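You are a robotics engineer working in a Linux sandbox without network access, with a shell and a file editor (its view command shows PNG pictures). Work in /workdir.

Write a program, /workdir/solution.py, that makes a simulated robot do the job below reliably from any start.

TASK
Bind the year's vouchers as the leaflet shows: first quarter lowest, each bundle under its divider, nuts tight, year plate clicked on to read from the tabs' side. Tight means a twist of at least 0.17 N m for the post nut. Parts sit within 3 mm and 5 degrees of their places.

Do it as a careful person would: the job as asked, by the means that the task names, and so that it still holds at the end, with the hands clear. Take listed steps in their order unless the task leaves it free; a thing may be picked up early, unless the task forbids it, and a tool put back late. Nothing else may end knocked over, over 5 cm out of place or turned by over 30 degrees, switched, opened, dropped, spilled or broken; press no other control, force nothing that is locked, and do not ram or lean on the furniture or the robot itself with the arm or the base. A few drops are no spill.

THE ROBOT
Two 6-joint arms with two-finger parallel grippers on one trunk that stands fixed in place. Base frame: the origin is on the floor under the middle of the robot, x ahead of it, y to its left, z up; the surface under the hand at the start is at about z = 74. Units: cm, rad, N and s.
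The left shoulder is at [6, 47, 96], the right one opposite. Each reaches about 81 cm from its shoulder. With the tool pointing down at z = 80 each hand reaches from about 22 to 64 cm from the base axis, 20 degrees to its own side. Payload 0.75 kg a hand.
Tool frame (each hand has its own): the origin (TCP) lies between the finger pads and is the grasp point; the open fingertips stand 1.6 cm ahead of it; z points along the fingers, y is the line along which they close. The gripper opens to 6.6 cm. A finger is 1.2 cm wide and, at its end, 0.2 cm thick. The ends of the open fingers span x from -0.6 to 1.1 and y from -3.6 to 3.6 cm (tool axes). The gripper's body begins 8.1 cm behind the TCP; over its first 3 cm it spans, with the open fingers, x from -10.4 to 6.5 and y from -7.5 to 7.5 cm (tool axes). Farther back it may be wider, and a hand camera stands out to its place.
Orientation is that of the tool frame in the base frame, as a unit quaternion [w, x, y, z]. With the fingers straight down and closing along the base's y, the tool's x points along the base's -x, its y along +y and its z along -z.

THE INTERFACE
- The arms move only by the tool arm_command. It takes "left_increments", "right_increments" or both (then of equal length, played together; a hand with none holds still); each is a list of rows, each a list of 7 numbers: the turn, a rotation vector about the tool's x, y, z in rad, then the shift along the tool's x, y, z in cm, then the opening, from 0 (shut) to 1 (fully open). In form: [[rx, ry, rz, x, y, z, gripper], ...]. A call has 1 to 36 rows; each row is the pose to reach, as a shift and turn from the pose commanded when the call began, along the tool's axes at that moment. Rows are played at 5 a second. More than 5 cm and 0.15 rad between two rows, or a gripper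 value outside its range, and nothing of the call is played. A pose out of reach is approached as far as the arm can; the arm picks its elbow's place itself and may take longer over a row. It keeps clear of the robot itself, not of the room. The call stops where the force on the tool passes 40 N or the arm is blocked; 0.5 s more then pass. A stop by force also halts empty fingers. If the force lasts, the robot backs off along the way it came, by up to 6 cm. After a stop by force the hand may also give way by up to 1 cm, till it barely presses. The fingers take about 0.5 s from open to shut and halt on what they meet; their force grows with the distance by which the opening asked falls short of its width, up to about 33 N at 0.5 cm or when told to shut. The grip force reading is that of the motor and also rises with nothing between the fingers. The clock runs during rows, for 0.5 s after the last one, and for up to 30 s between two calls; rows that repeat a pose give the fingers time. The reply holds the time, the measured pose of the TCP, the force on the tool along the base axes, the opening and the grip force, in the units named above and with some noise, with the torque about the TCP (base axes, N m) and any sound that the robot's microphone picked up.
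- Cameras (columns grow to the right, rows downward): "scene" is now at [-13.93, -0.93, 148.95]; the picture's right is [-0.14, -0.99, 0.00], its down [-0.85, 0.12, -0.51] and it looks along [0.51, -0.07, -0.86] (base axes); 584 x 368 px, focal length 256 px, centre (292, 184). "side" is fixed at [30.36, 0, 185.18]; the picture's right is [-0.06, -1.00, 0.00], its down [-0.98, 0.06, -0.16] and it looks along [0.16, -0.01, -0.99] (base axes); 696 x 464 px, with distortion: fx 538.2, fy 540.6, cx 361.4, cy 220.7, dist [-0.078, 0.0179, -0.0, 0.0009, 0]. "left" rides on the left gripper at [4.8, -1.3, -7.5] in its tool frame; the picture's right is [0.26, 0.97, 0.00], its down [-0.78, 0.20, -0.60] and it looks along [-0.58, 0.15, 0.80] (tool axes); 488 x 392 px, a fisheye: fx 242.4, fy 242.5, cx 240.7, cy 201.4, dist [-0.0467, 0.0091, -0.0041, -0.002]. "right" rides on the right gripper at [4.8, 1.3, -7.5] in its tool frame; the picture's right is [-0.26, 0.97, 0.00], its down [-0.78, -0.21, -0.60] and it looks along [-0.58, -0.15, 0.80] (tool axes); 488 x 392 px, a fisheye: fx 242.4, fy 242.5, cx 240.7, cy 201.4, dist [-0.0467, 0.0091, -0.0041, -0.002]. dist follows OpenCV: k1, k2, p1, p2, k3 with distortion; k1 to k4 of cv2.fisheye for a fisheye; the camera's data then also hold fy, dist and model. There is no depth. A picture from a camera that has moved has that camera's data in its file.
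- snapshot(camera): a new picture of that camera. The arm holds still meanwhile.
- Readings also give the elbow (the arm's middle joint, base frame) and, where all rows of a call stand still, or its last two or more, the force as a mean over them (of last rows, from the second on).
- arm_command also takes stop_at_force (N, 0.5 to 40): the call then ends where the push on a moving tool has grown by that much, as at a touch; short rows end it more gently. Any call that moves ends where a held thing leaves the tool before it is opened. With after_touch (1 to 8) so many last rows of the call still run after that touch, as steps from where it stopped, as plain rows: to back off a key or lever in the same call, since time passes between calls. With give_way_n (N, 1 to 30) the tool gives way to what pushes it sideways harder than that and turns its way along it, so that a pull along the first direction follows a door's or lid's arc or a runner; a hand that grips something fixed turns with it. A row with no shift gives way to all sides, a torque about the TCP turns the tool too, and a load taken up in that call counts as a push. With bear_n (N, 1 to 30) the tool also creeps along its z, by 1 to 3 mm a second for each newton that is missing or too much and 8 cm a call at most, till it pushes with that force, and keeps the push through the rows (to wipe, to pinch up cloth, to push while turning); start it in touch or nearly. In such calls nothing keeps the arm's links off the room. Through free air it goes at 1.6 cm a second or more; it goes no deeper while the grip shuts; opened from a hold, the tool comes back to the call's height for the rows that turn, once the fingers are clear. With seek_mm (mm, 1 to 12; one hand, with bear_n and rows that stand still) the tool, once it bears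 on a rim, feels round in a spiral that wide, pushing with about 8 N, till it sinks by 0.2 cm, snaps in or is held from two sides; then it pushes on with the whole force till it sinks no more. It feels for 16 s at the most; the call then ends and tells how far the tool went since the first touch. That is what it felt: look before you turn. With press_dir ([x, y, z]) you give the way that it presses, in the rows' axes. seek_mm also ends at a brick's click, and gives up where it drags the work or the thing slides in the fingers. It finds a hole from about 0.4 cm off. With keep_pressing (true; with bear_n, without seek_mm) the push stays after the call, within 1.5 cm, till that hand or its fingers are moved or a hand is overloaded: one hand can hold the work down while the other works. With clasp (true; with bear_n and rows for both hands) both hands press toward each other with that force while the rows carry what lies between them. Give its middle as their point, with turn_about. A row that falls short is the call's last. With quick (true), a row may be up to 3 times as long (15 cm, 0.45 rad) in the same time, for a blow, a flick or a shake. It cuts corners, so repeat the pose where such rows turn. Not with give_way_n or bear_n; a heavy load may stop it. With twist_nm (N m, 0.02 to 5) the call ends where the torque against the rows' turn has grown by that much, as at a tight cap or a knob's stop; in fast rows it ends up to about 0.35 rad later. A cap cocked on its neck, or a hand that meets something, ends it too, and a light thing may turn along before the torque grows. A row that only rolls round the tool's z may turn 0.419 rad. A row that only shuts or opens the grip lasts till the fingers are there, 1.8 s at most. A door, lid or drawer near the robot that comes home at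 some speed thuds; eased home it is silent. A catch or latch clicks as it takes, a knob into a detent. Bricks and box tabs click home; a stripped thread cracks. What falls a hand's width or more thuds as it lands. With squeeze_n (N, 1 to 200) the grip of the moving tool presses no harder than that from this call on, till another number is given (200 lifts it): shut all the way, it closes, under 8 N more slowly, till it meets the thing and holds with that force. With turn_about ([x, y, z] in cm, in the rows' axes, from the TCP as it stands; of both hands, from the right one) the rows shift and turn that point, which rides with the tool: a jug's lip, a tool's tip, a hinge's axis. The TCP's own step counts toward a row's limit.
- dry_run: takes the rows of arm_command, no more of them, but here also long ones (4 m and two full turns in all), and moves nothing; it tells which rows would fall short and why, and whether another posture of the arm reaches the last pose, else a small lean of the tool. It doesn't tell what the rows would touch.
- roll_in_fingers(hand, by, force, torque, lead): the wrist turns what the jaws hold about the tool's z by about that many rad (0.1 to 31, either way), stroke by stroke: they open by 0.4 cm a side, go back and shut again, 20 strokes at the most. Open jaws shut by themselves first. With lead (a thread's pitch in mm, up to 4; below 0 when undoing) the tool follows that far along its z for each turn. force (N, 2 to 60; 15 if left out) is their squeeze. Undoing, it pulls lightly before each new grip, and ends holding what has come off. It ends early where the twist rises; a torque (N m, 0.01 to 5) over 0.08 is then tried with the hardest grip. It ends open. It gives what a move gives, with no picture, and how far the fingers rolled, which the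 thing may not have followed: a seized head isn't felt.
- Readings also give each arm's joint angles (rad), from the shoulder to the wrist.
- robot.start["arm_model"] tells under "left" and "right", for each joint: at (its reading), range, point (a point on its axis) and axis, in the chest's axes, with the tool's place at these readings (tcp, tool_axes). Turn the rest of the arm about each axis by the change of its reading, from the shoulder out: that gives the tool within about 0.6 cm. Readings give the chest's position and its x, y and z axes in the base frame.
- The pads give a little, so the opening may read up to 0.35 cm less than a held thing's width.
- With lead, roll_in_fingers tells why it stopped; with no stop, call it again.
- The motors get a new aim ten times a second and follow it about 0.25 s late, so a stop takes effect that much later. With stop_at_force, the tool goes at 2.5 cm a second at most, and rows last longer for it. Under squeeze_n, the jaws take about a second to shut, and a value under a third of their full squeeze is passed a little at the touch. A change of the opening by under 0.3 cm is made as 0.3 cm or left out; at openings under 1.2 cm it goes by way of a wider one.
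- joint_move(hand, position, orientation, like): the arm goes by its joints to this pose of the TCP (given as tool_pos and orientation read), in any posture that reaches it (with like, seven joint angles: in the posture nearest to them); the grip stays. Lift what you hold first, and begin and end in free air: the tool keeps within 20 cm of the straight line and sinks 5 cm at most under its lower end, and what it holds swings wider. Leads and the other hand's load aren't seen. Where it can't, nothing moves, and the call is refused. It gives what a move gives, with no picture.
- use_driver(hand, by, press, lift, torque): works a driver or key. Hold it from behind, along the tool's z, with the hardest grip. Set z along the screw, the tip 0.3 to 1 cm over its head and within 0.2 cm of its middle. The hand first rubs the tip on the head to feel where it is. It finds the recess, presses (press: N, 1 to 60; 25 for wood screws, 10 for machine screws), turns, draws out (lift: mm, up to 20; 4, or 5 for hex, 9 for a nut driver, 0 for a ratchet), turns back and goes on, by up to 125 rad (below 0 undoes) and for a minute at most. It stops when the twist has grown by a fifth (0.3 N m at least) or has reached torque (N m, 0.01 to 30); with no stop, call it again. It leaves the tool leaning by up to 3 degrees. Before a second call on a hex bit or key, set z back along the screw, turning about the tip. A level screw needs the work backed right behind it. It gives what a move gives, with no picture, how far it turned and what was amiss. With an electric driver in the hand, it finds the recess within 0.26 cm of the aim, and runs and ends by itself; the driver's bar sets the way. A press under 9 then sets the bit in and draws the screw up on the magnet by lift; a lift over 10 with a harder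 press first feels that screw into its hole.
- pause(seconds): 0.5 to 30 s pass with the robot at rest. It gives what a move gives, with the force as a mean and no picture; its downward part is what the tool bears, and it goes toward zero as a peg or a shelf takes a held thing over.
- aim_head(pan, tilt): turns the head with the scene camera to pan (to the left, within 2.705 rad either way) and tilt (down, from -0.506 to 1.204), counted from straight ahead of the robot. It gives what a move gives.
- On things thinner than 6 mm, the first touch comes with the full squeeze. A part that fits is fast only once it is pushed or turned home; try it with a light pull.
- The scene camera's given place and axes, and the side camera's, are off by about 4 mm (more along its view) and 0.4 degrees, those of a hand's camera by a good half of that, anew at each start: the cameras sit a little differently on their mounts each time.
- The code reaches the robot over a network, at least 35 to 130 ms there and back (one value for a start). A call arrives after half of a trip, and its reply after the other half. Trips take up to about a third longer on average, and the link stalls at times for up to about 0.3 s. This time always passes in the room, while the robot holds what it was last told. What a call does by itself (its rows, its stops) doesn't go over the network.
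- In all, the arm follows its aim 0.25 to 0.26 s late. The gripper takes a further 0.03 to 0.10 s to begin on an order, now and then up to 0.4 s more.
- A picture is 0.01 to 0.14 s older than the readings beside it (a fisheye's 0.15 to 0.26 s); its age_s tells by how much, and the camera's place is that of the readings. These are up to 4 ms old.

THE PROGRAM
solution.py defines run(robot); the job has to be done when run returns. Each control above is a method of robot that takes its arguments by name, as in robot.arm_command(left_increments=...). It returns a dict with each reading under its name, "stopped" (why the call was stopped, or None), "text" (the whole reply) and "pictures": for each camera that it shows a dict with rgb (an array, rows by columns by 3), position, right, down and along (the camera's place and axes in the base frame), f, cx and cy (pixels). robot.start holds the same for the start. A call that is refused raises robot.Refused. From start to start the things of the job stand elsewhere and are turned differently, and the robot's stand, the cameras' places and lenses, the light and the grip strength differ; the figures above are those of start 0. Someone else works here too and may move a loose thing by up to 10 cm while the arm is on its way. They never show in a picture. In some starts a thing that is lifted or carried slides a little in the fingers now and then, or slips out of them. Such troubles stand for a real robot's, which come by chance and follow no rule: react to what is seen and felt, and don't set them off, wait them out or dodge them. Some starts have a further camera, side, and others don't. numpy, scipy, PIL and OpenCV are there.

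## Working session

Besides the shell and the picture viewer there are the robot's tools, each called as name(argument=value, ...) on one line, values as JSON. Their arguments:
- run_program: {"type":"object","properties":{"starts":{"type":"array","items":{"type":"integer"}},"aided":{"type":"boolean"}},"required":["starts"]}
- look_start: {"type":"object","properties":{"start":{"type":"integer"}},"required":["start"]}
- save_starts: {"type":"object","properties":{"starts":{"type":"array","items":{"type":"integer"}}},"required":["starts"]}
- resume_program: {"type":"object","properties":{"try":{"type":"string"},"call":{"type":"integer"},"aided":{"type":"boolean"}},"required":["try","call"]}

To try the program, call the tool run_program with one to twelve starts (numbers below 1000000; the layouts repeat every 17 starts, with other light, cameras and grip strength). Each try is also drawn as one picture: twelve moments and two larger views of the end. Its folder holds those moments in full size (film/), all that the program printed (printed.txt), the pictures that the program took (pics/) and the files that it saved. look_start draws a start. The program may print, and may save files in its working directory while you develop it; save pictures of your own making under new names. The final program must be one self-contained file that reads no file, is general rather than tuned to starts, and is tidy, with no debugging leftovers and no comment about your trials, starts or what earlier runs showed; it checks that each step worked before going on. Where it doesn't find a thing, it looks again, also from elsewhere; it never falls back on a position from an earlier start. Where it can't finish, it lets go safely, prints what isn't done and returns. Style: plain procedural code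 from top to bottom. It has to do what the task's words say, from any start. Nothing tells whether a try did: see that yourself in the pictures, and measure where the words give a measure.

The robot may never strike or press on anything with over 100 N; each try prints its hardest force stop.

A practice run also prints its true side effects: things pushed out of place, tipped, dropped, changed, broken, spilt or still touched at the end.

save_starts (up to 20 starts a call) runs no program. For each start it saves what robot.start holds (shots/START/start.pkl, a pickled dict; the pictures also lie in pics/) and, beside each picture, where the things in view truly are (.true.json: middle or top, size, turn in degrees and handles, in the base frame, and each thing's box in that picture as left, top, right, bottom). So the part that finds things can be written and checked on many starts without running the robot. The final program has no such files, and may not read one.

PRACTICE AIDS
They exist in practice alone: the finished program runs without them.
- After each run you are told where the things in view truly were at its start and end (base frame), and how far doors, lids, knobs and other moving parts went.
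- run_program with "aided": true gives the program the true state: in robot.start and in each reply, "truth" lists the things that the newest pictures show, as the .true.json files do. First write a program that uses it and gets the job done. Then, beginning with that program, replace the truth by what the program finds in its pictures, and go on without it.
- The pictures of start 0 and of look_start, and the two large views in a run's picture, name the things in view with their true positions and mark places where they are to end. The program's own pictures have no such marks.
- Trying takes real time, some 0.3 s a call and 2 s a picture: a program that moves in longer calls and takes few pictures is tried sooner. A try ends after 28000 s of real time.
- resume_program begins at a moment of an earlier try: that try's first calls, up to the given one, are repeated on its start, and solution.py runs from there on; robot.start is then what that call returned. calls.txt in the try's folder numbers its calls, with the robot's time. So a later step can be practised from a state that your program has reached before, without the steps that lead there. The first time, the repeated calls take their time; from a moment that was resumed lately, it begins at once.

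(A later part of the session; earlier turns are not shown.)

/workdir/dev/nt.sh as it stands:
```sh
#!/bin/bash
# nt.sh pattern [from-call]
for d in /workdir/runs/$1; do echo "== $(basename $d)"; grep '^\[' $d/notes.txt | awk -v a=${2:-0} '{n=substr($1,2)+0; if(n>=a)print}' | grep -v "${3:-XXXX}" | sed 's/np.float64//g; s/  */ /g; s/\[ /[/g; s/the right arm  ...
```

View /workdir/pics/a.png

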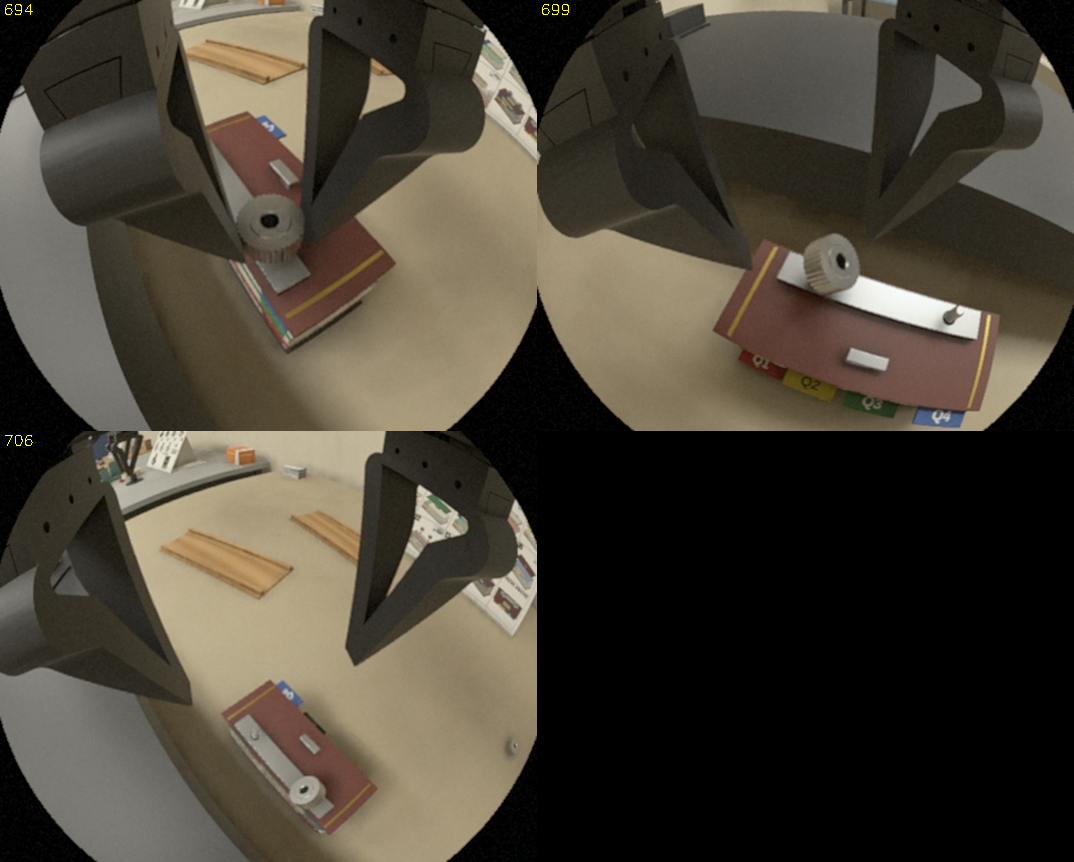

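```bash
cd /workdir/dev && r(){ ./nt.sh "037_start$1" $2 | awk -v b=$3 '{n=substr($1,2)+0; if(n<b)print}' | sed 's/\[[01]\.[0-9 .]*\] \(True\|False\)/\1/' | cut -c1-140; }; r 102 50 100; r 102 835 875; r 104 785 835; r 107 125 160; r 109 155 185; r 110 220 345
```

```text
== 037_start102
[56] locate back [48.17 -8.86 74.39 -87.59 0. ] ([48.3, -9.2, 78.1], -88.0, 0)
[68] take right back lean 0.00 off -0.4 True 5.98 [48.15 -8.88 74.45 -87.67 0. ]
[69] STOPPED arm_command stopped in row 7 (right hand): the held thing left the tool
[69] put_down TROUBLE stopped in row 7 (right hand): the held thing left the tool
[69] RECOVER stopped in row 7 (right hand): the held thing left the tool
[77] locate back [47.48 -9.52 74.39 -87.42 0. ] ([47.6, -9.9, 78.1], -88.0, 0)
[89] take right back lean 0.00 off -0.4 True 5.98 [47.46 -9.56 74.43 -87.58 0. ]
== 037_start102
[836] slow 5 0.12 [-2.7 -7.7 6.6] 0.648 2.32 0.0 False 100.0 [-42.0]
[838] slow 5 0.13 [-2.6 -6.8 6.7] 0.642 2.32 -0.006 False 100.0 [-64.0]
[840] slow 5 0.2 [-3.3 -9.8 6.5] 0.63 2.35 -0.003 False 100.0 [-85.0]
[842] slow 5 0.21 [-1.3 -3.4 8.7] 0.646 2.35 -0.007 False 100.0 [-105.0]
[844] slow 5 0.03 [-2.5 -3.4 9.2] 0.623 2.35 0.002 False 100.0 [-110.0]
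[846] slow 5 0.15 [-0.7 2.2 6.3] 0.427 2.37 -0.0 False 99.0 [-114.0]
[848] slow 5 0.27 [1.5 2. 6.8] 0.286 2.32 -0.003 False 99.0 [-116.0]
[850] slow 5 0.19 [2.4 6.2 5.5] 0.231 2.37 0.001 False 99.0 [-131.0]
[851] STOPPED arm_command stopped in row 6 (right hand): the held thing left the tool
[852] slow 5 0.0 [2. 5.2 -0.3] -0.099 0.0 -0.001 True 99.0 [-137.0]
[857] RECOVER the second nut is not seen on its post
== 037_start104
[788] pegs plate 0 [0.93 1. 1. -0.08 0.2 ] [0.15 0.89 0.7 -0. ]
[794] hover 0.007 0.001 0.034
[798] seek ['the right tool went since the first touch: [-0.63, -1.0, -0.42]'] [6.1 13.8 8.1] 1.008 0.263 ([29.5, -2.4, 81.0], 87.0, 1)
[806] plate [0.03 -9.11 4.85 -0.27] ([29.5, -2.4, 81.0], 88.0, 0)
[806] RECOVER the plate is not seen on the stud
[814] locate plate [29.09 -2.37 81.32 88.45 0. ] ([29.5, -2.4, 81.0], 88.0, 0)
[817] plate [0.34 0.65 0.35 -0.69] ([29.5, -2.4, 81.0], 88.0, 0)
[823] press 8 [] [-0.2 -0.9 8.5] ([29.5, -2.4, 81.0], 88.0, 0)
[824] press 14 [] [-2.5 -3.4 14. ] ([29.5, -2.4, 81.0], 88.0, 0)
[825] press 20 ['snap'] [-3.4 -5.7 19.5] ([29.5, -2.4, 81.0], 88.0, 0)
[829] plate [0.35 1.09 -0.06 -1.54] ([29.6, -2.4, 80.9], 88.0, 0)
[829] DONE plate ([29.6, -2.4, 80.9], 88.0, 0) ([28.2, -2.4, 78.1], 87.0, 0)
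[829] CHECKPOINT plate t=2516
== 037_start107
[126] seated red divider [0. 0. 0.13 1.06 -0.66 3.68]
[138] home 0.309 [-1.5 3.1 5.7]
[139] home 0.31 [-1.9 3.9 10.6]
[140] home 0.309 [0.1 1.1 10.5]
[144] seated red divider [0. 0. 0.18 1.21 0.76 4.13]
[144] RECOVER the red divider is not seen on the stack
[152] seated red divider [0. 0. -0.02 -0.96 -0.78 -2.47]
[152] DONE red divider ([30.0, -2.1, 75.7], 90.0, 0) ([29.4, -2.1, 78.1], 90.0, 0)
[152] CHECKPOINT red divider t=302
== 037_start109
[155] seated red divider [0. 0. -0.3 0.98 1.64 4.79]
[166] home 0.324 [-3.2 5.9 5.8]
[167] home 0.324 [-3.1 5. 8.9]
[168] home 0.316 [0.6 0.5 11.6]
[172] seated red divider [0. 0. -0.75 1.26 0.58 3.59]
[172] RECOVER the red divider is not seen on the stack
[181] seated red divider [0. 0. -0.12 -1.36 0.39 0.09]
[181] DONE red divider ([30.0, -1.6, 75.7], 88.0, 0) ([29.4, -1.6, 78.1], 88.0, 0)
[181] CHECKPOINT red divider t=352
== 037_start110
[222] seated yellow divider None
[227] locate yellow divider [59.69 13.82 75.04 156.28 15.71] ([60.0, 13.8, 75.0], 156.0, 16)
[237] take left yellow divider lean 0.30 off 0.7 True 5.63 [59.57 13.96 75.01 156.33 15.7 ]
[238] STOPPED arm_command stopped in row 6 (left hand): the held thing left the tool
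[238] RECOVER stopped in row 6 (left hand): the held thing left the tool
[248] seated yellow divider None
[253] locate yellow divider [59.25 14.19 75.01 152.59 16.66] ([59.6, 14.1, 75.1], 152.0, 17)
[266] take left yellow divider lean 0.15 off 1.6 True 5.63 [59.15 14.3 75.04 152.6 16.47]
[267] STOPPED arm_command stopped in row 4 (left hand): the held thing left the tool
[267] RECOVER stopped in row 4 (left hand): the held thing left the tool
[277] seated yellow divider None
[282] locate yellow divider [59.09 14.15 75.02 149.38 16.47] ([59.5, 14.1, 75.1], 149.0, 16)
[294] take left yellow divider lean 0.15 off 0.7 True 5.63 [58.98 14.26 75. 149.38 16.08]
[295] STOPPED arm_command stopped in row 5 (left hand): the held thing left the tool
[295] RECOVER stopped in row 5 (left hand): the held thing left the tool
[304] seated yellow divider None
[309] locate yellow divider [58.75 14.21 75.02 147.82 15.9 ] ([59.1, 14.2, 75.0], 147.0, 16)
[321] take left yellow divider lean 0.15 off 0.7 True 5.63 [58.6 14.39 75.03 147.89 15.6 ]
[325] pegs yellow divider 0 [0.75 0.74 0.84 1. ] [-0.03 0.77 0.42 -0.05]
[330] hover 0.008 0.002 0.024
[332] in 0.013 0.002 [0.2 -0.9 2.3] 0.894
[335] down [-0.2 -0.2 5.8] [0.19 -0.15 -0.04 -0.19 -0.47 -0.57]
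[340] seated yellow divider [0. 0. -0.21 0.64 0.29 3.49]
[340] DONE yellow divider ([26.8, -2.2, 77.3], 89.0, 0) ([26.3, -2.1, 78.1], 89.0, 0)
[340] CHECKPOINT yellow divider t=608
```

```bash
cd /workdir; wc -l src/*.py; cat build.py; cat src/10_head.py src/20_arm.py
```

```text
   159 src/10_head.py
   250 src/20_arm.py
   533 src/30_see.py
    94 src/35_small.py
   206 src/40_survey.py
   250 src/50_plan.py
   195 src/60_handle.py
   179 src/70_mount.py
   177 src/75_finish.py
   104 src/80_run.py
  2147 total
import glob,sys
extra=sys.argv[1:]
src=''.join(open(f).read() for f in sorted(glob.glob('/workdir/src/[0-9]*.py')))
open('/workdir/dev/lib.py','w').write(src)
if extra!=['lib']:
    open('/workdir/solution.py','w').write(src.rstrip()+'\n'+''.join('\n\n'+open(f).read() for f in extra))
"""Binds the year's vouchers: stacks the parts on the binder's posts, tightens the nuts, clicks the plate on.

Poses are 4x4 matrices, in cm. A part's frame lies in the middle of its top face, with x along it and y
toward its holes. A hand's frame lies between its fingertips, with the tool's axes.
"""
from functools import lru_cache

import cv2
import numpy as np
from numpy.linalg import inv, norm
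from scipy.ndimage import gaussian_filter1d
from scipy.spatial.transform import Rotation

HANDS = ("left", "right")
SIDE = {"left": 1, "right": -1}

# The arms: link lengths, the bend built into the upper arm, and the fingertips in the tool frame.
UPPER_ARM, FOREARM, WRIST_TO_TCP, ARM_BEND = 30.59, 30.0, 19.97, 0.1957
SHOULDER = {hand: np.array([6.0, 47.0 * SIDE[hand], 96.0]) for hand in HANDS}
REACH, SHOULDER_LIMIT = 59.95, 1.205
BACK_OFF = np.array([0.01, -0.024, -0.022, 0.0, 0.046, 0.02])
GIVE = 0.03     # how far an arm bends unread, for each newton that it presses
FULL_OPENING = 6.6
TIP_AHEAD, TIP_NEAR, TIP_FAR = 1.6, 0.88, -0.09

# The work: heights of the table and the card rests, and each part's length, width and thickness.
TABLE, REST = 74.0, 75.2
CLEAR, LOW = 86.0, 80.0     # heights of the fingertips: over everything, and over all but the binder
STAND_EDGE, STAND_TOP, LEAFLET_WIDTH = 18.5, 79.5, 45.0
COLOURS = ("red", "yellow", "green", "blue")
SIZE = {"back": (14.6, 6.0, 0.4), "cover": (14.6, 5.8, 0.4), "bar": (11.0, 1.6, 0.5),
        "first nut": (2.5, 2.5, 1.3), "second nut": (2.5, 2.5, 1.3), "plate": (4.4, 2.0, 0.9),
        "red bundle": (14.0, 5.7, 1.1), "yellow bundle": (14.0, 5.7, 1.4),
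        "green bundle": (14.0, 5.7, 1.0), "blue bundle": (14.0, 5.7, 1.3),
        **{colour + " divider": (14.0, 5.7, 0.2) for colour in COLOURS}}
LAYERS = [colour + kind for colour in COLOURS for kind in (" bundle", " divider")] + ["cover", "bar"]
NUTS = ("first nut", "second nut")
TAB_X = {"red": -5.1, "yellow": -1.7, "green": 1.7, "blue": 5.1}
POSTS = ((-3.5, 1.8), (3.5, 1.8))
POST_HEIGHT, POST_RADIUS, TIP_RADIUS, HOLE_RADIUS = 7.8, 0.29, 0.2, 0.375
DBG = []
STUD, STUD_Y, STUD_HEIGHT = (0.95, 0.31), -1.3, 0.5
TIGHT = 0.17

# The strokes of the year's digits on the plate, and where each digit stands.
DIGITS = {"2": [(-0.29, 0.3), (-0.2, 0.43), (0, 0.49), (0.2, 0.43), (0.27, 0.27), (0.2, 0.08), (-0.2, -0.27), (-0.29, -0.48), (0.3, -0.48)],
          "0": [(0.29 * np.cos(a), 0.5 * np.sin(a) * (1 + 0.2 * np.cos(a) ** 2)) for a in np.linspace(0, 2 * np.pi, 17)],
          "6": [(0.25, 0.37), (0.05, 0.49), (-0.17, 0.42), (-0.28, 0.15), (-0.28, -0.2), (-0.18, -0.44), (0.02, -0.5), (0.22, -0.42),
                (0.3, -0.2), (0.22, 0.02), (0.03, 0.08), (-0.24, -0.04)]}
YEAR = (("2", -1.42), ("0", -0.5), ("2", 0.39), ("6", 1.3))

# Colours as log brightness, log red/green and log blue/green, less those of the table.
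PALETTE = {"table": (0, 0, 0), "shade": (-0.5, 0.02, -0.03), "wood": (-0.25, 0.25, -0.22),
           "white": (0.25, -0.07, 0.14), "black": (-0.85, -0.07, 0.18),
           "maroon": (-0.84, 0.45, 0.08), "red": (-0.44, 0.83, 0.12), "yellow": (-0.1, 0.04, -0.87),
           "green": (-0.44, -0.6, -0.21), "blue": (-0.35, -0.39, 0.67)}
SHADES = list(PALETTE) + ["dark", "finger", "metal", "grey", "reddish"]

# How far a fit may stray from its guess: for a part that lies level at a known height or at any height,
# for one too narrow to show its roll, and for any other.
LEVEL = (0.002, 0.002, 2, 10, 10, 0.03)
FLOATING = (0.002, 0.002, 2, 10, 10, 1)
NARROW = (0.01, 0.2, 0.2, 2, 1, 1)
LOOSE = (0.2, 0.2, 2, 10, 10, 2)

# Where each hand looks from at first: distance and bearing from the shoulder, height, twist and lean.
LOOKOUTS = ((30, 0.0, 93, 0.0, 0.0), (50, -0.15, 92, 0.3, 0.15), (55, 0.3, 90, -0.2, 0.25), (34, 0.45, 92, 0.4, 0.0),
            (53, 0.68, 92, 0.2, 0.1), (53, 1.1, 91, -0.7, 0.0), (37, 1.0, 93, -0.2, -0.1))

ROBOT = None
ARM = {}        # per hand: calibration, commanded pose, latest reading
PLACE = {}      # per part: where it was last seen
RESTS = []      # where cards lay on their rests
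LEAFLET = []    # the middle of the leaflet's foot, and how much of the margin round it may be used
STACK = []      # the parts that are on the binder
STRAYS = set()  # the parts that may have fallen, and so may lie any way
FLIPPED = set() # the parts that lie upside down; their frames are then on their undersides
FAILED = []     # the hands and poses with which a part could not be taken
TWISTS = {}     # per nut: the twist that it was seen to take
HEARD = []      # the sounds so far
MARKS = []      # resting parts that serve to calibrate the arms, each with its sightings


class Trouble(Exception):
    """A step that did not work."""


# ---------------------------------------------------------------- geometry

def frame(rotation=np.eye(3), position=(0, 0, 0)):
    pose = np.eye(4)
    pose[:3, :3], pose[:3, 3] = rotation, position
    return pose


def turn(axis, angle):
    c, s = np.cos(angle), np.sin(angle)
    i, j = (axis + 1) % 3, (axis + 2) % 3
    rotation = np.eye(3)
    rotation[i, i], rotation[i, j], rotation[j, i], rotation[j, j] = c, -s, s, c
    return rotation


def flat(x=0.0, y=0.0, z=0.0, yaw=0.0):
    return frame(turn(2, yaw), (x, y, z))


def from_vector(vector):
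    return frame(Rotation.from_rotvec(vector[:3]).as_matrix(), vector[3:])


def to_vector(pose):
    return np.r_[Rotation.from_matrix(pose[:3, :3]).as_rotvec(), pose[:3, 3]]


def apply(pose, points):
    return np.asarray(points, float) @ pose[:3, :3].T + pose[:3, 3]


def yaw_of(pose):
    return np.arctan2(pose[1, 0] - pose[0, 1], pose[0, 0] + pose[1, 1])


def tilt_of(pose):
    return np.arccos(np.clip(pose[2, 2], -1, 1))


def levelled(pose, z=None):
    return flat(pose[0, 3], pose[1, 3], pose[2, 3] if z is None else z, yaw_of(pose))


def raised(pose, height):
    return flat(z=height) @ pose


def at_height(pose, z):
    return raised(pose, z - pose[2, 3])


def apart(a, b):
    """The distance and the angle between two poses."""
    step = to_vector(inv(a) @ b)
    return norm(step[3:]), norm(step[:3])


def wrapped(angle):
    return (angle + np.pi) % (2 * np.pi) - np.pi


def pointing_down(yaw=0.0, lean=0.0, roll=0.0):
    """A hand that points down with its camera behind it, and leans forward about its closing line."""
    return frame(turn(2, yaw) @ turn(0, roll) @ turn(1, -lean) @ np.diag([-1.0, 1.0, -1.0]))


MIRROR = np.diag([1.0, -1.0, 1.0, 1.0])
TCP_TO_TIP = flat(z=TIP_AHEAD)
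CAMERA_MOUNT = {"left": from_vector([-0.5437, -0.4186, 1.2633, 4.77, -1.265, -7.5 - TIP_AHEAD]),
                "right": from_vector([-0.4483, -0.5822, 1.7584, 4.77, 1.265, -7.5 - TIP_AHEAD])}


# ---------------------------------------------------------------- kinematics

def chain(hand, joints):
    """The fingertips' pose, and a point on each joint's axis with that axis."""
    waist = turn(2, joints[0])
    fore = waist @ turn(1, joints[1] + joints[2])
    rolled = fore @ turn(2, joints[3])
    tool = rolled @ turn(1, joints[4]) @ turn(2, joints[5])
    elbow = SHOULDER[hand] + UPPER_ARM * (waist @ turn(1, joints[1] + ARM_BEND))[:, 2]
    wrist = elbow + FOREARM * fore[:, 2]
    pivots = np.array([SHOULDER[hand], SHOULDER[hand], elbow, wrist, wrist, wrist])
    axes = np.array([waist[:, 2], waist[:, 1], waist[:, 1], fore[:, 2], rolled[:, 1], tool[:, 2]])
    return frame(tool, wrist + (WRIST_TO_TCP + TIP_AHEAD) * tool[:, 2]), pivots, axes


def wrist_of(hand, pose):
    return pose[:3, 3] - (WRIST_TO_TCP + TIP_AHEAD) * pose[:3, 2] - SHOULDER[hand]


def solve_joints(hand, pose):
    wrist = wrist_of(hand, pose)
    waist = np.arctan2(wrist[1], wrist[0])
    bend = np.arccos(np.clip((wrist @ wrist - UPPER_ARM ** 2 - FOREARM ** 2) / (2 * UPPER_ARM * FOREARM), -1, 1))
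    upper = np.arctan2(norm(wrist[:2]), wrist[2]) - np.arctan2(FOREARM * np.sin(bend), UPPER_ARM + FOREARM * np.cos(bend))
    rest = (turn(2, waist) @ turn(1, upper + bend)).T @ pose[:3, :3]
    return np.array([waist, upper - ARM_BEND, bend + ARM_BEND, np.arctan2(rest[1, 2], rest[0, 2]),
                     np.arccos(np.clip(rest[2, 2], -1, 1)), np.arctan2(rest[2, 1], -rest[2, 0])])


def base_error(hand):
    shoulder = frame(position=SHOULDER[hand])
    return shoulder @ from_vector(ARM[hand]["errors"][6:]) @ inv(shoulder)


def true_pose(hand, joints=None):
    """Where the fingertips truly are when the joints read so."""
    joints = ARM[hand]["joints"] if joints is None else joints
    return base_error(hand) @ chain(hand, joints + ARM[hand]["errors"][:6])[0]


def joints_for(hand, pose):
    """What the joints read when the fingertips truly are at this pose."""
    joints = solve_joints(hand, inv(base_error(hand)) @ pose) - ARM[hand]["errors"][:6]
    joints[5] = wrapped(joints[5])
    return joints


def overreach(hand, pose):
    """How far the wrist would be beyond what the arm's length and the shoulder's range allow."""
    wrist = wrist_of(hand, inv(base_error(hand)) @ pose)
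    radius = np.sqrt(max(REACH ** 2 - wrist[2] ** 2, 0))
    if -20 < wrist[2] < 5:
        upper = SHOULDER_LIMIT + ARM_BEND + ARM[hand]["errors"][1]
        radius = min(radius, UPPER_ARM * np.sin(upper) + np.sqrt(FOREARM ** 2 - (UPPER_ARM * np.cos(upper) - wrist[2]) ** 2))
    return norm(wrist[:2]) - radius


def reachable(hand, pose, spare=0.0):
    if overreach(hand, pose) > -spare:
        return False
    joints = joints_for(hand, pose)
    return joints[2] < 2.75 and abs(joints[3]) < 1.5 and 0.33 < joints[4] < 2.0 and abs(joints[5]) < 2.95 - 0.15 * spare


def within_reach(hand, pose):
    """The pose, drawn in toward the shoulder as far as it has to be."""
    outward = wrist_of(hand, pose)[:2]
    return flat(*(-max(overreach(hand, pose), 0) * outward / norm(outward))) @ pose


# ---------------------------------------------------------------- motion

def take_readings(reply):
    """Notes each arm's joints, refined by the tool's pose, which is read more finely."""
    for hand in HANDS:
        w, x, y, z = reply[hand + "_orientation"]
        joints = np.delete(reply[hand + "_joint angles"], 2) * np.where([1, 0, 0, 1, 0, 1], -SIDE[hand], 1)
        tips, pivots, axes = chain(hand, joints)
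        tool = tips @ inv(TCP_TO_TIP)
        miss = np.r_[(Rotation.from_quat([x, y, z, w]) * Rotation.from_matrix(tool[:3, :3].T)).as_rotvec(),
                     (reply[hand + "_tool_pos"] - tool[:3, 3]) / 6, np.zeros(6)]
        slopes = np.vstack([axes.T, np.cross(axes, tool[:3, 3] - pivots).T / 6, np.eye(6)])
        ARM[hand].update(joints=joints + np.linalg.lstsq(slopes, miss, rcond=None)[0], gap=reply[hand + "_finger_gap"],
                         force=np.array(reply[hand + "_force"]))
    HEARD.extend([str(reply["heard"])] if reply.get("heard") else [])
    return reply


def lose_aim(hand):
    """Notes that the robot has changed the commanded pose by itself."""
    ARM[hand].update(aim=ARM[hand]["joints"].copy(), aim_known=False)


def regain_aim(hand):
    """Makes the commanded pose known again by naming it outright. The hand must be in free air."""
    arm = ARM[hand]
    tool = chain(hand, arm["joints"])[0] @ inv(TCP_TO_TIP)
    x, y, z, w = Rotation.from_matrix(tool[:3, :3]).as_quat().tolist()
    arm["aim"] = arm["joints"].copy()
    try:
        take_readings(ROBOT.joint_move(hand=hand, position=tool[:3, 3].tolist(), orientation=[w, x, y, z]))
        arm["aim_known"] = True
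    except ROBOT.Refused:
        pass


def in_rows(hand, aims):
    """The aims, with others put between any two that are too far apart for one row."""
    rows = [ARM[hand]["aim"]]
    for aim in aims:
        start, goal = chain(hand, rows[-1])[0], chain(hand, aim)[0]
        distance, angle = apart(start @ inv(TCP_TO_TIP), goal @ inv(TCP_TO_TIP))
        if (distance > 4.9 or angle > 0.147) and norm((aim - rows[-1])[:5]) > 1e-6:
            rows += [solve_joints(hand, pose) for pose in line(start, goal, 3)[:-1]]
        rows.append(aim)
    return rows[1:]


def play(hand, aims, rest=2, **options):
    """Commands these joint angles one after the other. Returns the last reply."""
    arm = ARM[hand]
    aims = in_rows(hand, [np.maximum(aim, (-9, -9, ARM_BEND + 0.24, -9, -9, -9)) for aim in list(aims) + [aims[-1]] * rest])
    while aims:
        batch, aims = aims[:36], aims[36:]
        origin = inv(chain(hand, arm["aim"])[0] @ inv(TCP_TO_TIP))
        rows = [[*to_vector(origin @ chain(hand, aim)[0] @ inv(TCP_TO_TIP)).tolist(), arm["opening"]] for aim in batch]
        reply = take_readings(ROBOT.arm_command(**{hand + "_increments": rows}, **options))
        arm["aim"] = batch[-1].copy()
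        if reply["stopped"] or "commanded pose" in reply["text"]:
            lose_aim(hand)
            if reply["stopped"] and not {"seek_mm", "twist_nm"} & set(options):
                raise Trouble(f"the {hand} arm was stopped: {reply['stopped']}")
            break
    return reply


def follow(hand, path, **options):
    """Moves along these true poses, keeping the lead that the command needs over the soft joints."""
    arm = ARM[hand]
    lead = np.clip(arm["aim"] - arm["joints"], -0.05, 0.05)
    return play(hand, [joints_for(hand, within_reach(hand, pose)) + lead for pose in path], **options)


def line(start, goal, step):
    """Poses along the straight way, no farther apart than the step."""
    distance, angle = apart(start, goal)
    count = int(max(distance / step, angle / (0.04 * step))) + 1
    change = to_vector(inv(start) @ goal)
    return [start @ from_vector(change * (i + 1) / count) for i in range(count)]


def glide(hand, goal, stride):
    """Goes straight to the goal, correcting its course after each stride."""
    for pose in line(true_pose(hand), goal, stride):
        follow(hand, line(true_pose(hand), pose, 0.3 * stride))


def lower(hand, goal, stride=1.5):
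    """Glides down to the goal, and on till friction has let the hand come as low or something bears it."""
    glide(hand, goal, stride)
    for _ in range(3):
        if true_pose(hand)[2, 3] > goal[2, 3] + 0.12 and ARM[hand]["force"][2] < 5:
            follow(hand, line(true_pose(hand), goal, 0.2))


def settle(hand, goal, tolerance=0.1):
    """Comes down on a near goal again and again, so that friction acts alike each time, till it is met."""
    arm = ARM[hand]
    follow(hand, line(true_pose(hand), raised(goal, 1.5), 1.5) + [raised(goal, z) for z in (0.9, 0.4, 0.15, 0)])
    for attempt in range(14):
        pose = true_pose(hand)
        swing, shift = to_vector(goal @ inv(pose))[:3], goal[:3, 3] - pose[:3, 3]
        if norm(shift[:2]) + 2 * abs(swing[2]) < tolerance * (1 + attempt / 14) and abs(shift[2]) < 0.1 + tolerance / 2 and norm(swing) < 0.02:
            return
        swing[:2] *= norm(swing[:2]) > 0.012
        gain, aim = 1.0 if attempt < 2 else 0.6, chain(hand, arm["aim"])[0]
        aim = solve_joints(hand, frame(Rotation.from_rotvec(gain * swing).as_matrix() @ aim[:3, :3], aim[:3, 3] + gain * shift))
        play(hand, [aim + share * BACK_OFF for share in (0.6, 1, 1, 0.7, 0.4, 0.2, 0.1, 0)])
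    if apart(true_pose(hand), goal)[0] > 0.2 + 2 * tolerance:
        raise Trouble(f"the {hand} hand does not come to its place")


def safe_height(hand, place):
    """How high the fingertips pass this place. A load stays low, where a fall does no harm, unless the posts are near."""
    if "held" not in ARM[hand]:
        return CLEAR
    return LOW if ARM[hand]["load"] == "back" else np.interp(norm(place[:2] - PLACE["back"][:2, 3]), (17, 25), (CLEAR, LOW))


def aloft(hand, pose):
    return at_height(pose, safe_height(hand, pose[:3, 3]))


def rise(hand):
    """Goes straight up till the hand is clear of the work."""
    for _ in range(3):
        pose = true_pose(hand)
        if pose[2, 3] < aloft(hand, pose)[2, 3] - 0.7:
            follow(hand, line(pose, aloft(hand, pose), 1.0))


def travel(hand, goal):
    """Goes over everything to a goal in free air, swinging round the shoulder and keeping a load level."""
    rise(hand)
    if not ARM[hand]["aim_known"]:
        regain_aim(hand)
    start, goal = true_pose(hand), within_reach(hand, goal)
    change = joints_for(hand, goal) - ARM[hand]["joints"]
    spin = change[0] - change[5]
    spin += wrapped(yaw_of(goal @ inv(start)) - spin)
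    lean = Rotation.from_matrix(start[:3, :3].T @ turn(2, -spin) @ goal[:3, :3]).as_rotvec()
    ends = [wrist_of(hand, pose) for pose in (start, goal)]
    ends = np.array([[norm(wrist[:2]), np.arctan2(wrist[1], wrist[0]), pose[2, 3]] for wrist, pose in zip(ends, (start, goal))])
    length = norm((ends[1] - ends[0]) * [1, 75, 1]) + 22 * norm(lean)
    count = int(max(length / 2.8, (abs(spin) + norm(lean)) / 0.075)) + 3
    path = []
    for share in (1 - np.cos(np.pi * np.arange(1, count + 1) / count)) / 2:
        radius, bearing, z = ends[0] + share * (ends[1] - ends[0])
        rotation = turn(2, share * spin) @ start[:3, :3] @ Rotation.from_rotvec(share * lean).as_matrix()
        place = SHOULDER[hand] + radius * turn(2, bearing)[:, 0] + (WRIST_TO_TCP + TIP_AHEAD) * rotation[:, 2]
        path.append(frame(rotation, (place[0], place[1], max(z, safe_height(hand, place) - 1))))
    follow(hand, path)


def set_grip(hand, gap, squeeze=None):
    """Opens or shuts the fingers. Returns the gap that they come to."""
    ARM[hand]["opening"] = float(np.clip(gap / FULL_OPENING, 0, 1))
    play(hand, [ARM[hand]["aim"]], rest=5 if gap == 0 else 2, **({"squeeze_n": squeeze} if squeeze else {}))
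    return ARM[hand]["gap"]


def park(hand):
    home = flat(30, 47 * SIDE[hand], 94) @ pointing_down()
    if apart(true_pose(hand), home)[0] > 4:
        travel(hand, home)


def wake(robot):
    global ROBOT
    ROBOT = robot
    for record in (PLACE, RESTS, LEAFLET, STACK, STRAYS, FLIPPED, FAILED, TWISTS, HEARD, MARKS):
        record.clear()
    for hand in HANDS:
        ARM[hand] = {"errors": np.zeros(12), "mount": CAMERA_MOUNT[hand], "opening": 1.0, "table colours": [],
                     "lens": robot.start["pictures"][hand]}
    take_readings(robot.start)
    for hand in HANDS:
        lose_aim(hand)
```

```bash
cd /workdir; cat src/70_mount.py
```

```text
# ---------------------------------------------------------------- putting a part on the binder

def set_out_binder(name):
    """Moves the binder's back to where both hands reach it pointing down."""
    goal, blockers = binder_places()[0]
    for blocker in blockers:
        put_aside(blocker)
    hand = fetch("back", lambda hand, grip: can_place(hand, grip, goal))
    put_down(hand, "back", goal)
    if not confirm_place(hand, "back"):
        raise Trouble("the binder is not where it was put")


def pegs_for(name):
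    """The tips of the posts, or the ends of the stud, that a part goes over, in the back's frame."""
    if name == "plate":
        return np.array([(x, STUD_Y, seat("cover")[2, 3] + STUD_HEIGHT) for x, _ in holes_of(name)])
    return np.array([(*post, POST_HEIGHT) for post in ([POSTS[NUTS.index(name)]] if name in NUTS else POSTS)])


def hover_over_pegs(hand, name):
    """The hand's pose with the held part just over its pegs."""
    goal = mounting_pose(name, hand, inv(ARM[hand]["held"]))
    return at_height(goal, PLACE["back"][2, 3] + pegs_for(name)[0, 2] + SIZE[name][2] + 0.3) @ inv(ARM[hand]["held"])


def holes_from_pegs(hand, name):
    """How far the held part's holes lie beside their pegs, and how deep the pegs reach into them."""
    holes = apply(inv(PLACE["back"]) @ true_pose(hand) @ ARM[hand]["held"], [(*hole, -SIZE[name][2]) for hole in holes_of(name)])
    offsets = holes[:, None] - pegs_for(name)
    return norm(offsets[..., :2], axis=2).min(1).max(), -offsets[..., 2].max() - GIVE * max(ARM[hand]["force"][2], 0)


def find_pegs(view, name):
    """The back's pose, measured on the pegs for this part. None if the picture doesn't show them."""
    back, posts = levelled(PLACE["back"]), pegs_for(name)[:, :2]
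    if name in LAYERS:
        return find_posts(view, back, posts, stack_height())
    if name == "plate":
        cover = find_stud(view, back @ seat("cover"))
        return None if cover is None else cover @ inv(seat("cover"))
    bar = fit(view, inv(camera_pose(view)) @ back @ seat("bar"), outline("bar"), (10, 6, 4, 3, 2.5, 1.5, 1.25), (0.002, 0.002, 0.1, 1, 1, 0.05))
    if bar["found"] < 0.75 or bar["seen"] < 0.4:
        return None
    back = levelled(camera_pose(view) @ bar["pose"] @ inv(seat("bar")))
    finer = find_posts(view, back, posts, stack_height(), 0.09)
    return back if finer is None else flat(*np.clip((finer - back)[:2, 3] / 2, -0.05, 0.05)) @ back


def aim_at_pegs(hand, name, rank):
    """Measures the pegs and the held part in one picture, and brings the part just over the pegs."""
    points = [(x, y, z) for x, y, top in pegs_for(name) for z in np.linspace(min(max(stack_height(), 3), top - 0.5), top, 4)]
    points += [(1.55 * x, y + side, stack_height()) for x, y, _ in pegs_for(name) for side in (-0.8, 0.8) if name in NUTS]
    for rank in range(rank, rank + 4):
        poses = viewpoints(hand, hover_over_pegs(hand, name), apply(PLACE["back"], points))
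        travel(hand, poses[rank % len(poses)])
        view = look(hand)
        check_hold(view, name)
        back = find_pegs(view, name)
        note('pegs', name, rank, np.array(DBG), None if back is None else to_vector(inv(PLACE['back']) @ back)[2:] * [57, 10, 10, 10])
        if back is not None:
            PLACE["back"] = back
            break
        if (back := sight(view, "back")) is not None:
            PLACE["back"] = back
    else:
        raise Trouble(f"the place for the {name} can't be made out")
    follow(hand, line(true_pose(hand), raised(hover_over_pegs(hand, name), 2), 1.5))
    for _ in range(3):
        settle(hand, hover_over_pegs(hand, name), 0.07)
        slip, twist = check_hold(look(hand), name)
        note('hover', slip, twist, holes_from_pegs(hand, name)[0])
        if holes_from_pegs(hand, name)[0] < 0.11 and twist < 0.03:
            return


def goes_over_posts(hand, name, seek):
    """Feels down from the hover. True if the holes sink well below the tips, without a push.

    A nut that sits on the post's tip may then seek for it in a spiral.
    """
    steps, enough = ((0.8, 0.3), 0.3) if name in NUTS else ((1.3, 0.6), 0.55)
    for step in steps:
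        follow(hand, line(true_pose(hand), raised(true_pose(hand), -step), 0.4))
        slip, twist = check_hold(look(hand), name)
        depth = holes_from_pegs(hand, name)[1]
        note('in', slip, twist, ARM[hand]['force'], depth)
        if depth > enough or ARM[hand]["force"][2] > 8 or slip + 3 * twist > 0.25:
            break
    if seek and depth < enough:
        reply = bear_down(hand, [true_pose(hand)] * 3, 8, seek_mm=3)
        check_hold(look(hand), name)
        depth = holes_from_pegs(hand, name)[1]
        note('sought', txt(reply), ARM[hand]['force'], depth)
    return depth > enough


def thread(name):
    """Fetches a layer or a nut and gets it over the tips of its posts. Returns the hand that holds it."""
    hand = fetch(name, lambda hand, grip: can_mount(name, hand, grip))
    beside, depth = holes_from_pegs(hand, name)
    if name in LAYERS and beside < 0.7 and depth > 0.3:
        return hand
    back = PLACE["back"]
    for attempt in range(5):
        aim_at_pegs(hand, name, attempt)
        if goes_over_posts(hand, name, name in NUTS and attempt > 0):
            return hand
        rise(hand)
        PLACE["back"] = back if attempt % 2 == 0 else PLACE["back"]
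    raise Trouble(f"the {name} does not go over the posts")


def is_seated(view, name, pressed):
    """Whether the picture shows the layer in its place on the binder, whose place is then noted anew.

    None if it doesn't show the layer. One that was felt to be down need not look quite so.
    """
    goal = PLACE["back"] @ seat(name)
    pose = sight_flat(view, name, goal, goal[:2, 3], 4)
    if pose is None and (sighting := fit_part(view, name, inv(camera_pose(view)) @ goal, slack=FLOATING, needed=0.6)):
        pose = seen_pose(sighting)
    note('seated', name, None if pose is None else to_vector(inv(goal) @ pose) * [57, 57, 57, 10, 10, 10])
    if pose is None:
        return None
    PLACE[name] = pose @ flat(yaw=np.pi) if name == "bar" and abs(yaw_of(inv(goal) @ pose)) > np.pi / 2 else pose
    back, leeway = levelled(PLACE[name] @ inv(seat(name)), PLACE["back"][2, 3]), 2.4 if pressed else 1
    if name in FLIPPED or tilt_of(pose) > 0.05 * leeway or abs(pose[2, 3] - goal[2, 3]) > 0.35 * leeway or not posts_fit(view, back):
        return False
    if name != "bar":
        PLACE["back"] = back
    return True


def hangs_on_posts(name):
    holes = apply(inv(PLACE["back"]) @ PLACE[name], [(*hole, -SIZE[name][2]) for hole in holes_of(name)])
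    return name not in FLIPPED and norm(holes[:, :2] - POSTS, axis=1).max() < 0.7 and holes[:, 2].max() < POST_HEIGHT - 0.3


def press_home(hand, name):
    """Pushes a layer that hangs on the posts down, with the shut fingertips between them. True if it came to the stack."""
    spot = PLACE["back"] @ flat(0, POSTS[0][1], seat(name)[2, 3])
    press = min([spot @ pointing_down(yaw) @ flat(x=-(TIP_NEAR + TIP_FAR) / 2) for yaw in (0, np.pi)], key=lambda pose: abs(joints_for(hand, pose)[5]))
    travel(hand, aloft(hand, press))
    set_grip(hand, 0, 10)
    settle(hand, at_height(press, PLACE["back"][2, 3] + POST_HEIGHT + 0.5), 0.15)
    glide(hand, at_height(press, max(apply(PLACE[name], (0, holes_of(name)[0][1], 0))[2], press[2, 3]) + 0.3), 1.5)
    for force, wiggle in ((5, 0), (8, 0.25), (8, 0.4)):
        bear_down(hand, [flat(*wiggle * np.sin((angle, 2 * angle))) @ true_pose(hand) for angle in np.arange(17) * np.pi / 8], force)
        note('home', true_pose(hand)[2, 3] - press[2, 3], ARM[hand]['force'])
        if down := true_pose(hand)[2, 3] < press[2, 3] + 0.3:
            break
    rise(hand)
    set_grip(hand, FULL_OPENING)
    return down


def see_home(view, name):
    """Whether a layer is in its place on the binder. One that hangs on the posts is pressed down first."""
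    seated = is_seated(view, name, False)
    if seated is False and hangs_on_posts(name):
        pressed = press_home(view["hand"], name)
        seated = is_seated(look(view["hand"]), name, pressed)
    return bool(seated)


def add_layer(name):
    """Lowers a layer over the posts and lets it go on the stack."""
    hand = thread(name)
    arm = ARM[hand]
    end = mounting_pose(name, hand, inv(arm["held"])) @ inv(arm["held"])
    lower(hand, at_height(end, max(end[2, 3], PLACE["back"][2, 3] + stack_height() + 0.15)))
    note('down', arm['force'], to_vector(inv(end) @ true_pose(hand)) * [57, 57, 57, 10, 10, 10])
    let_go(hand)
    PLACE[name] = PLACE["back"] @ seat(name)
    set_grip(hand, FULL_OPENING)
    if not see_home(look(hand), name):
        raise Trouble(f"the {name} is not seen on the stack")
```

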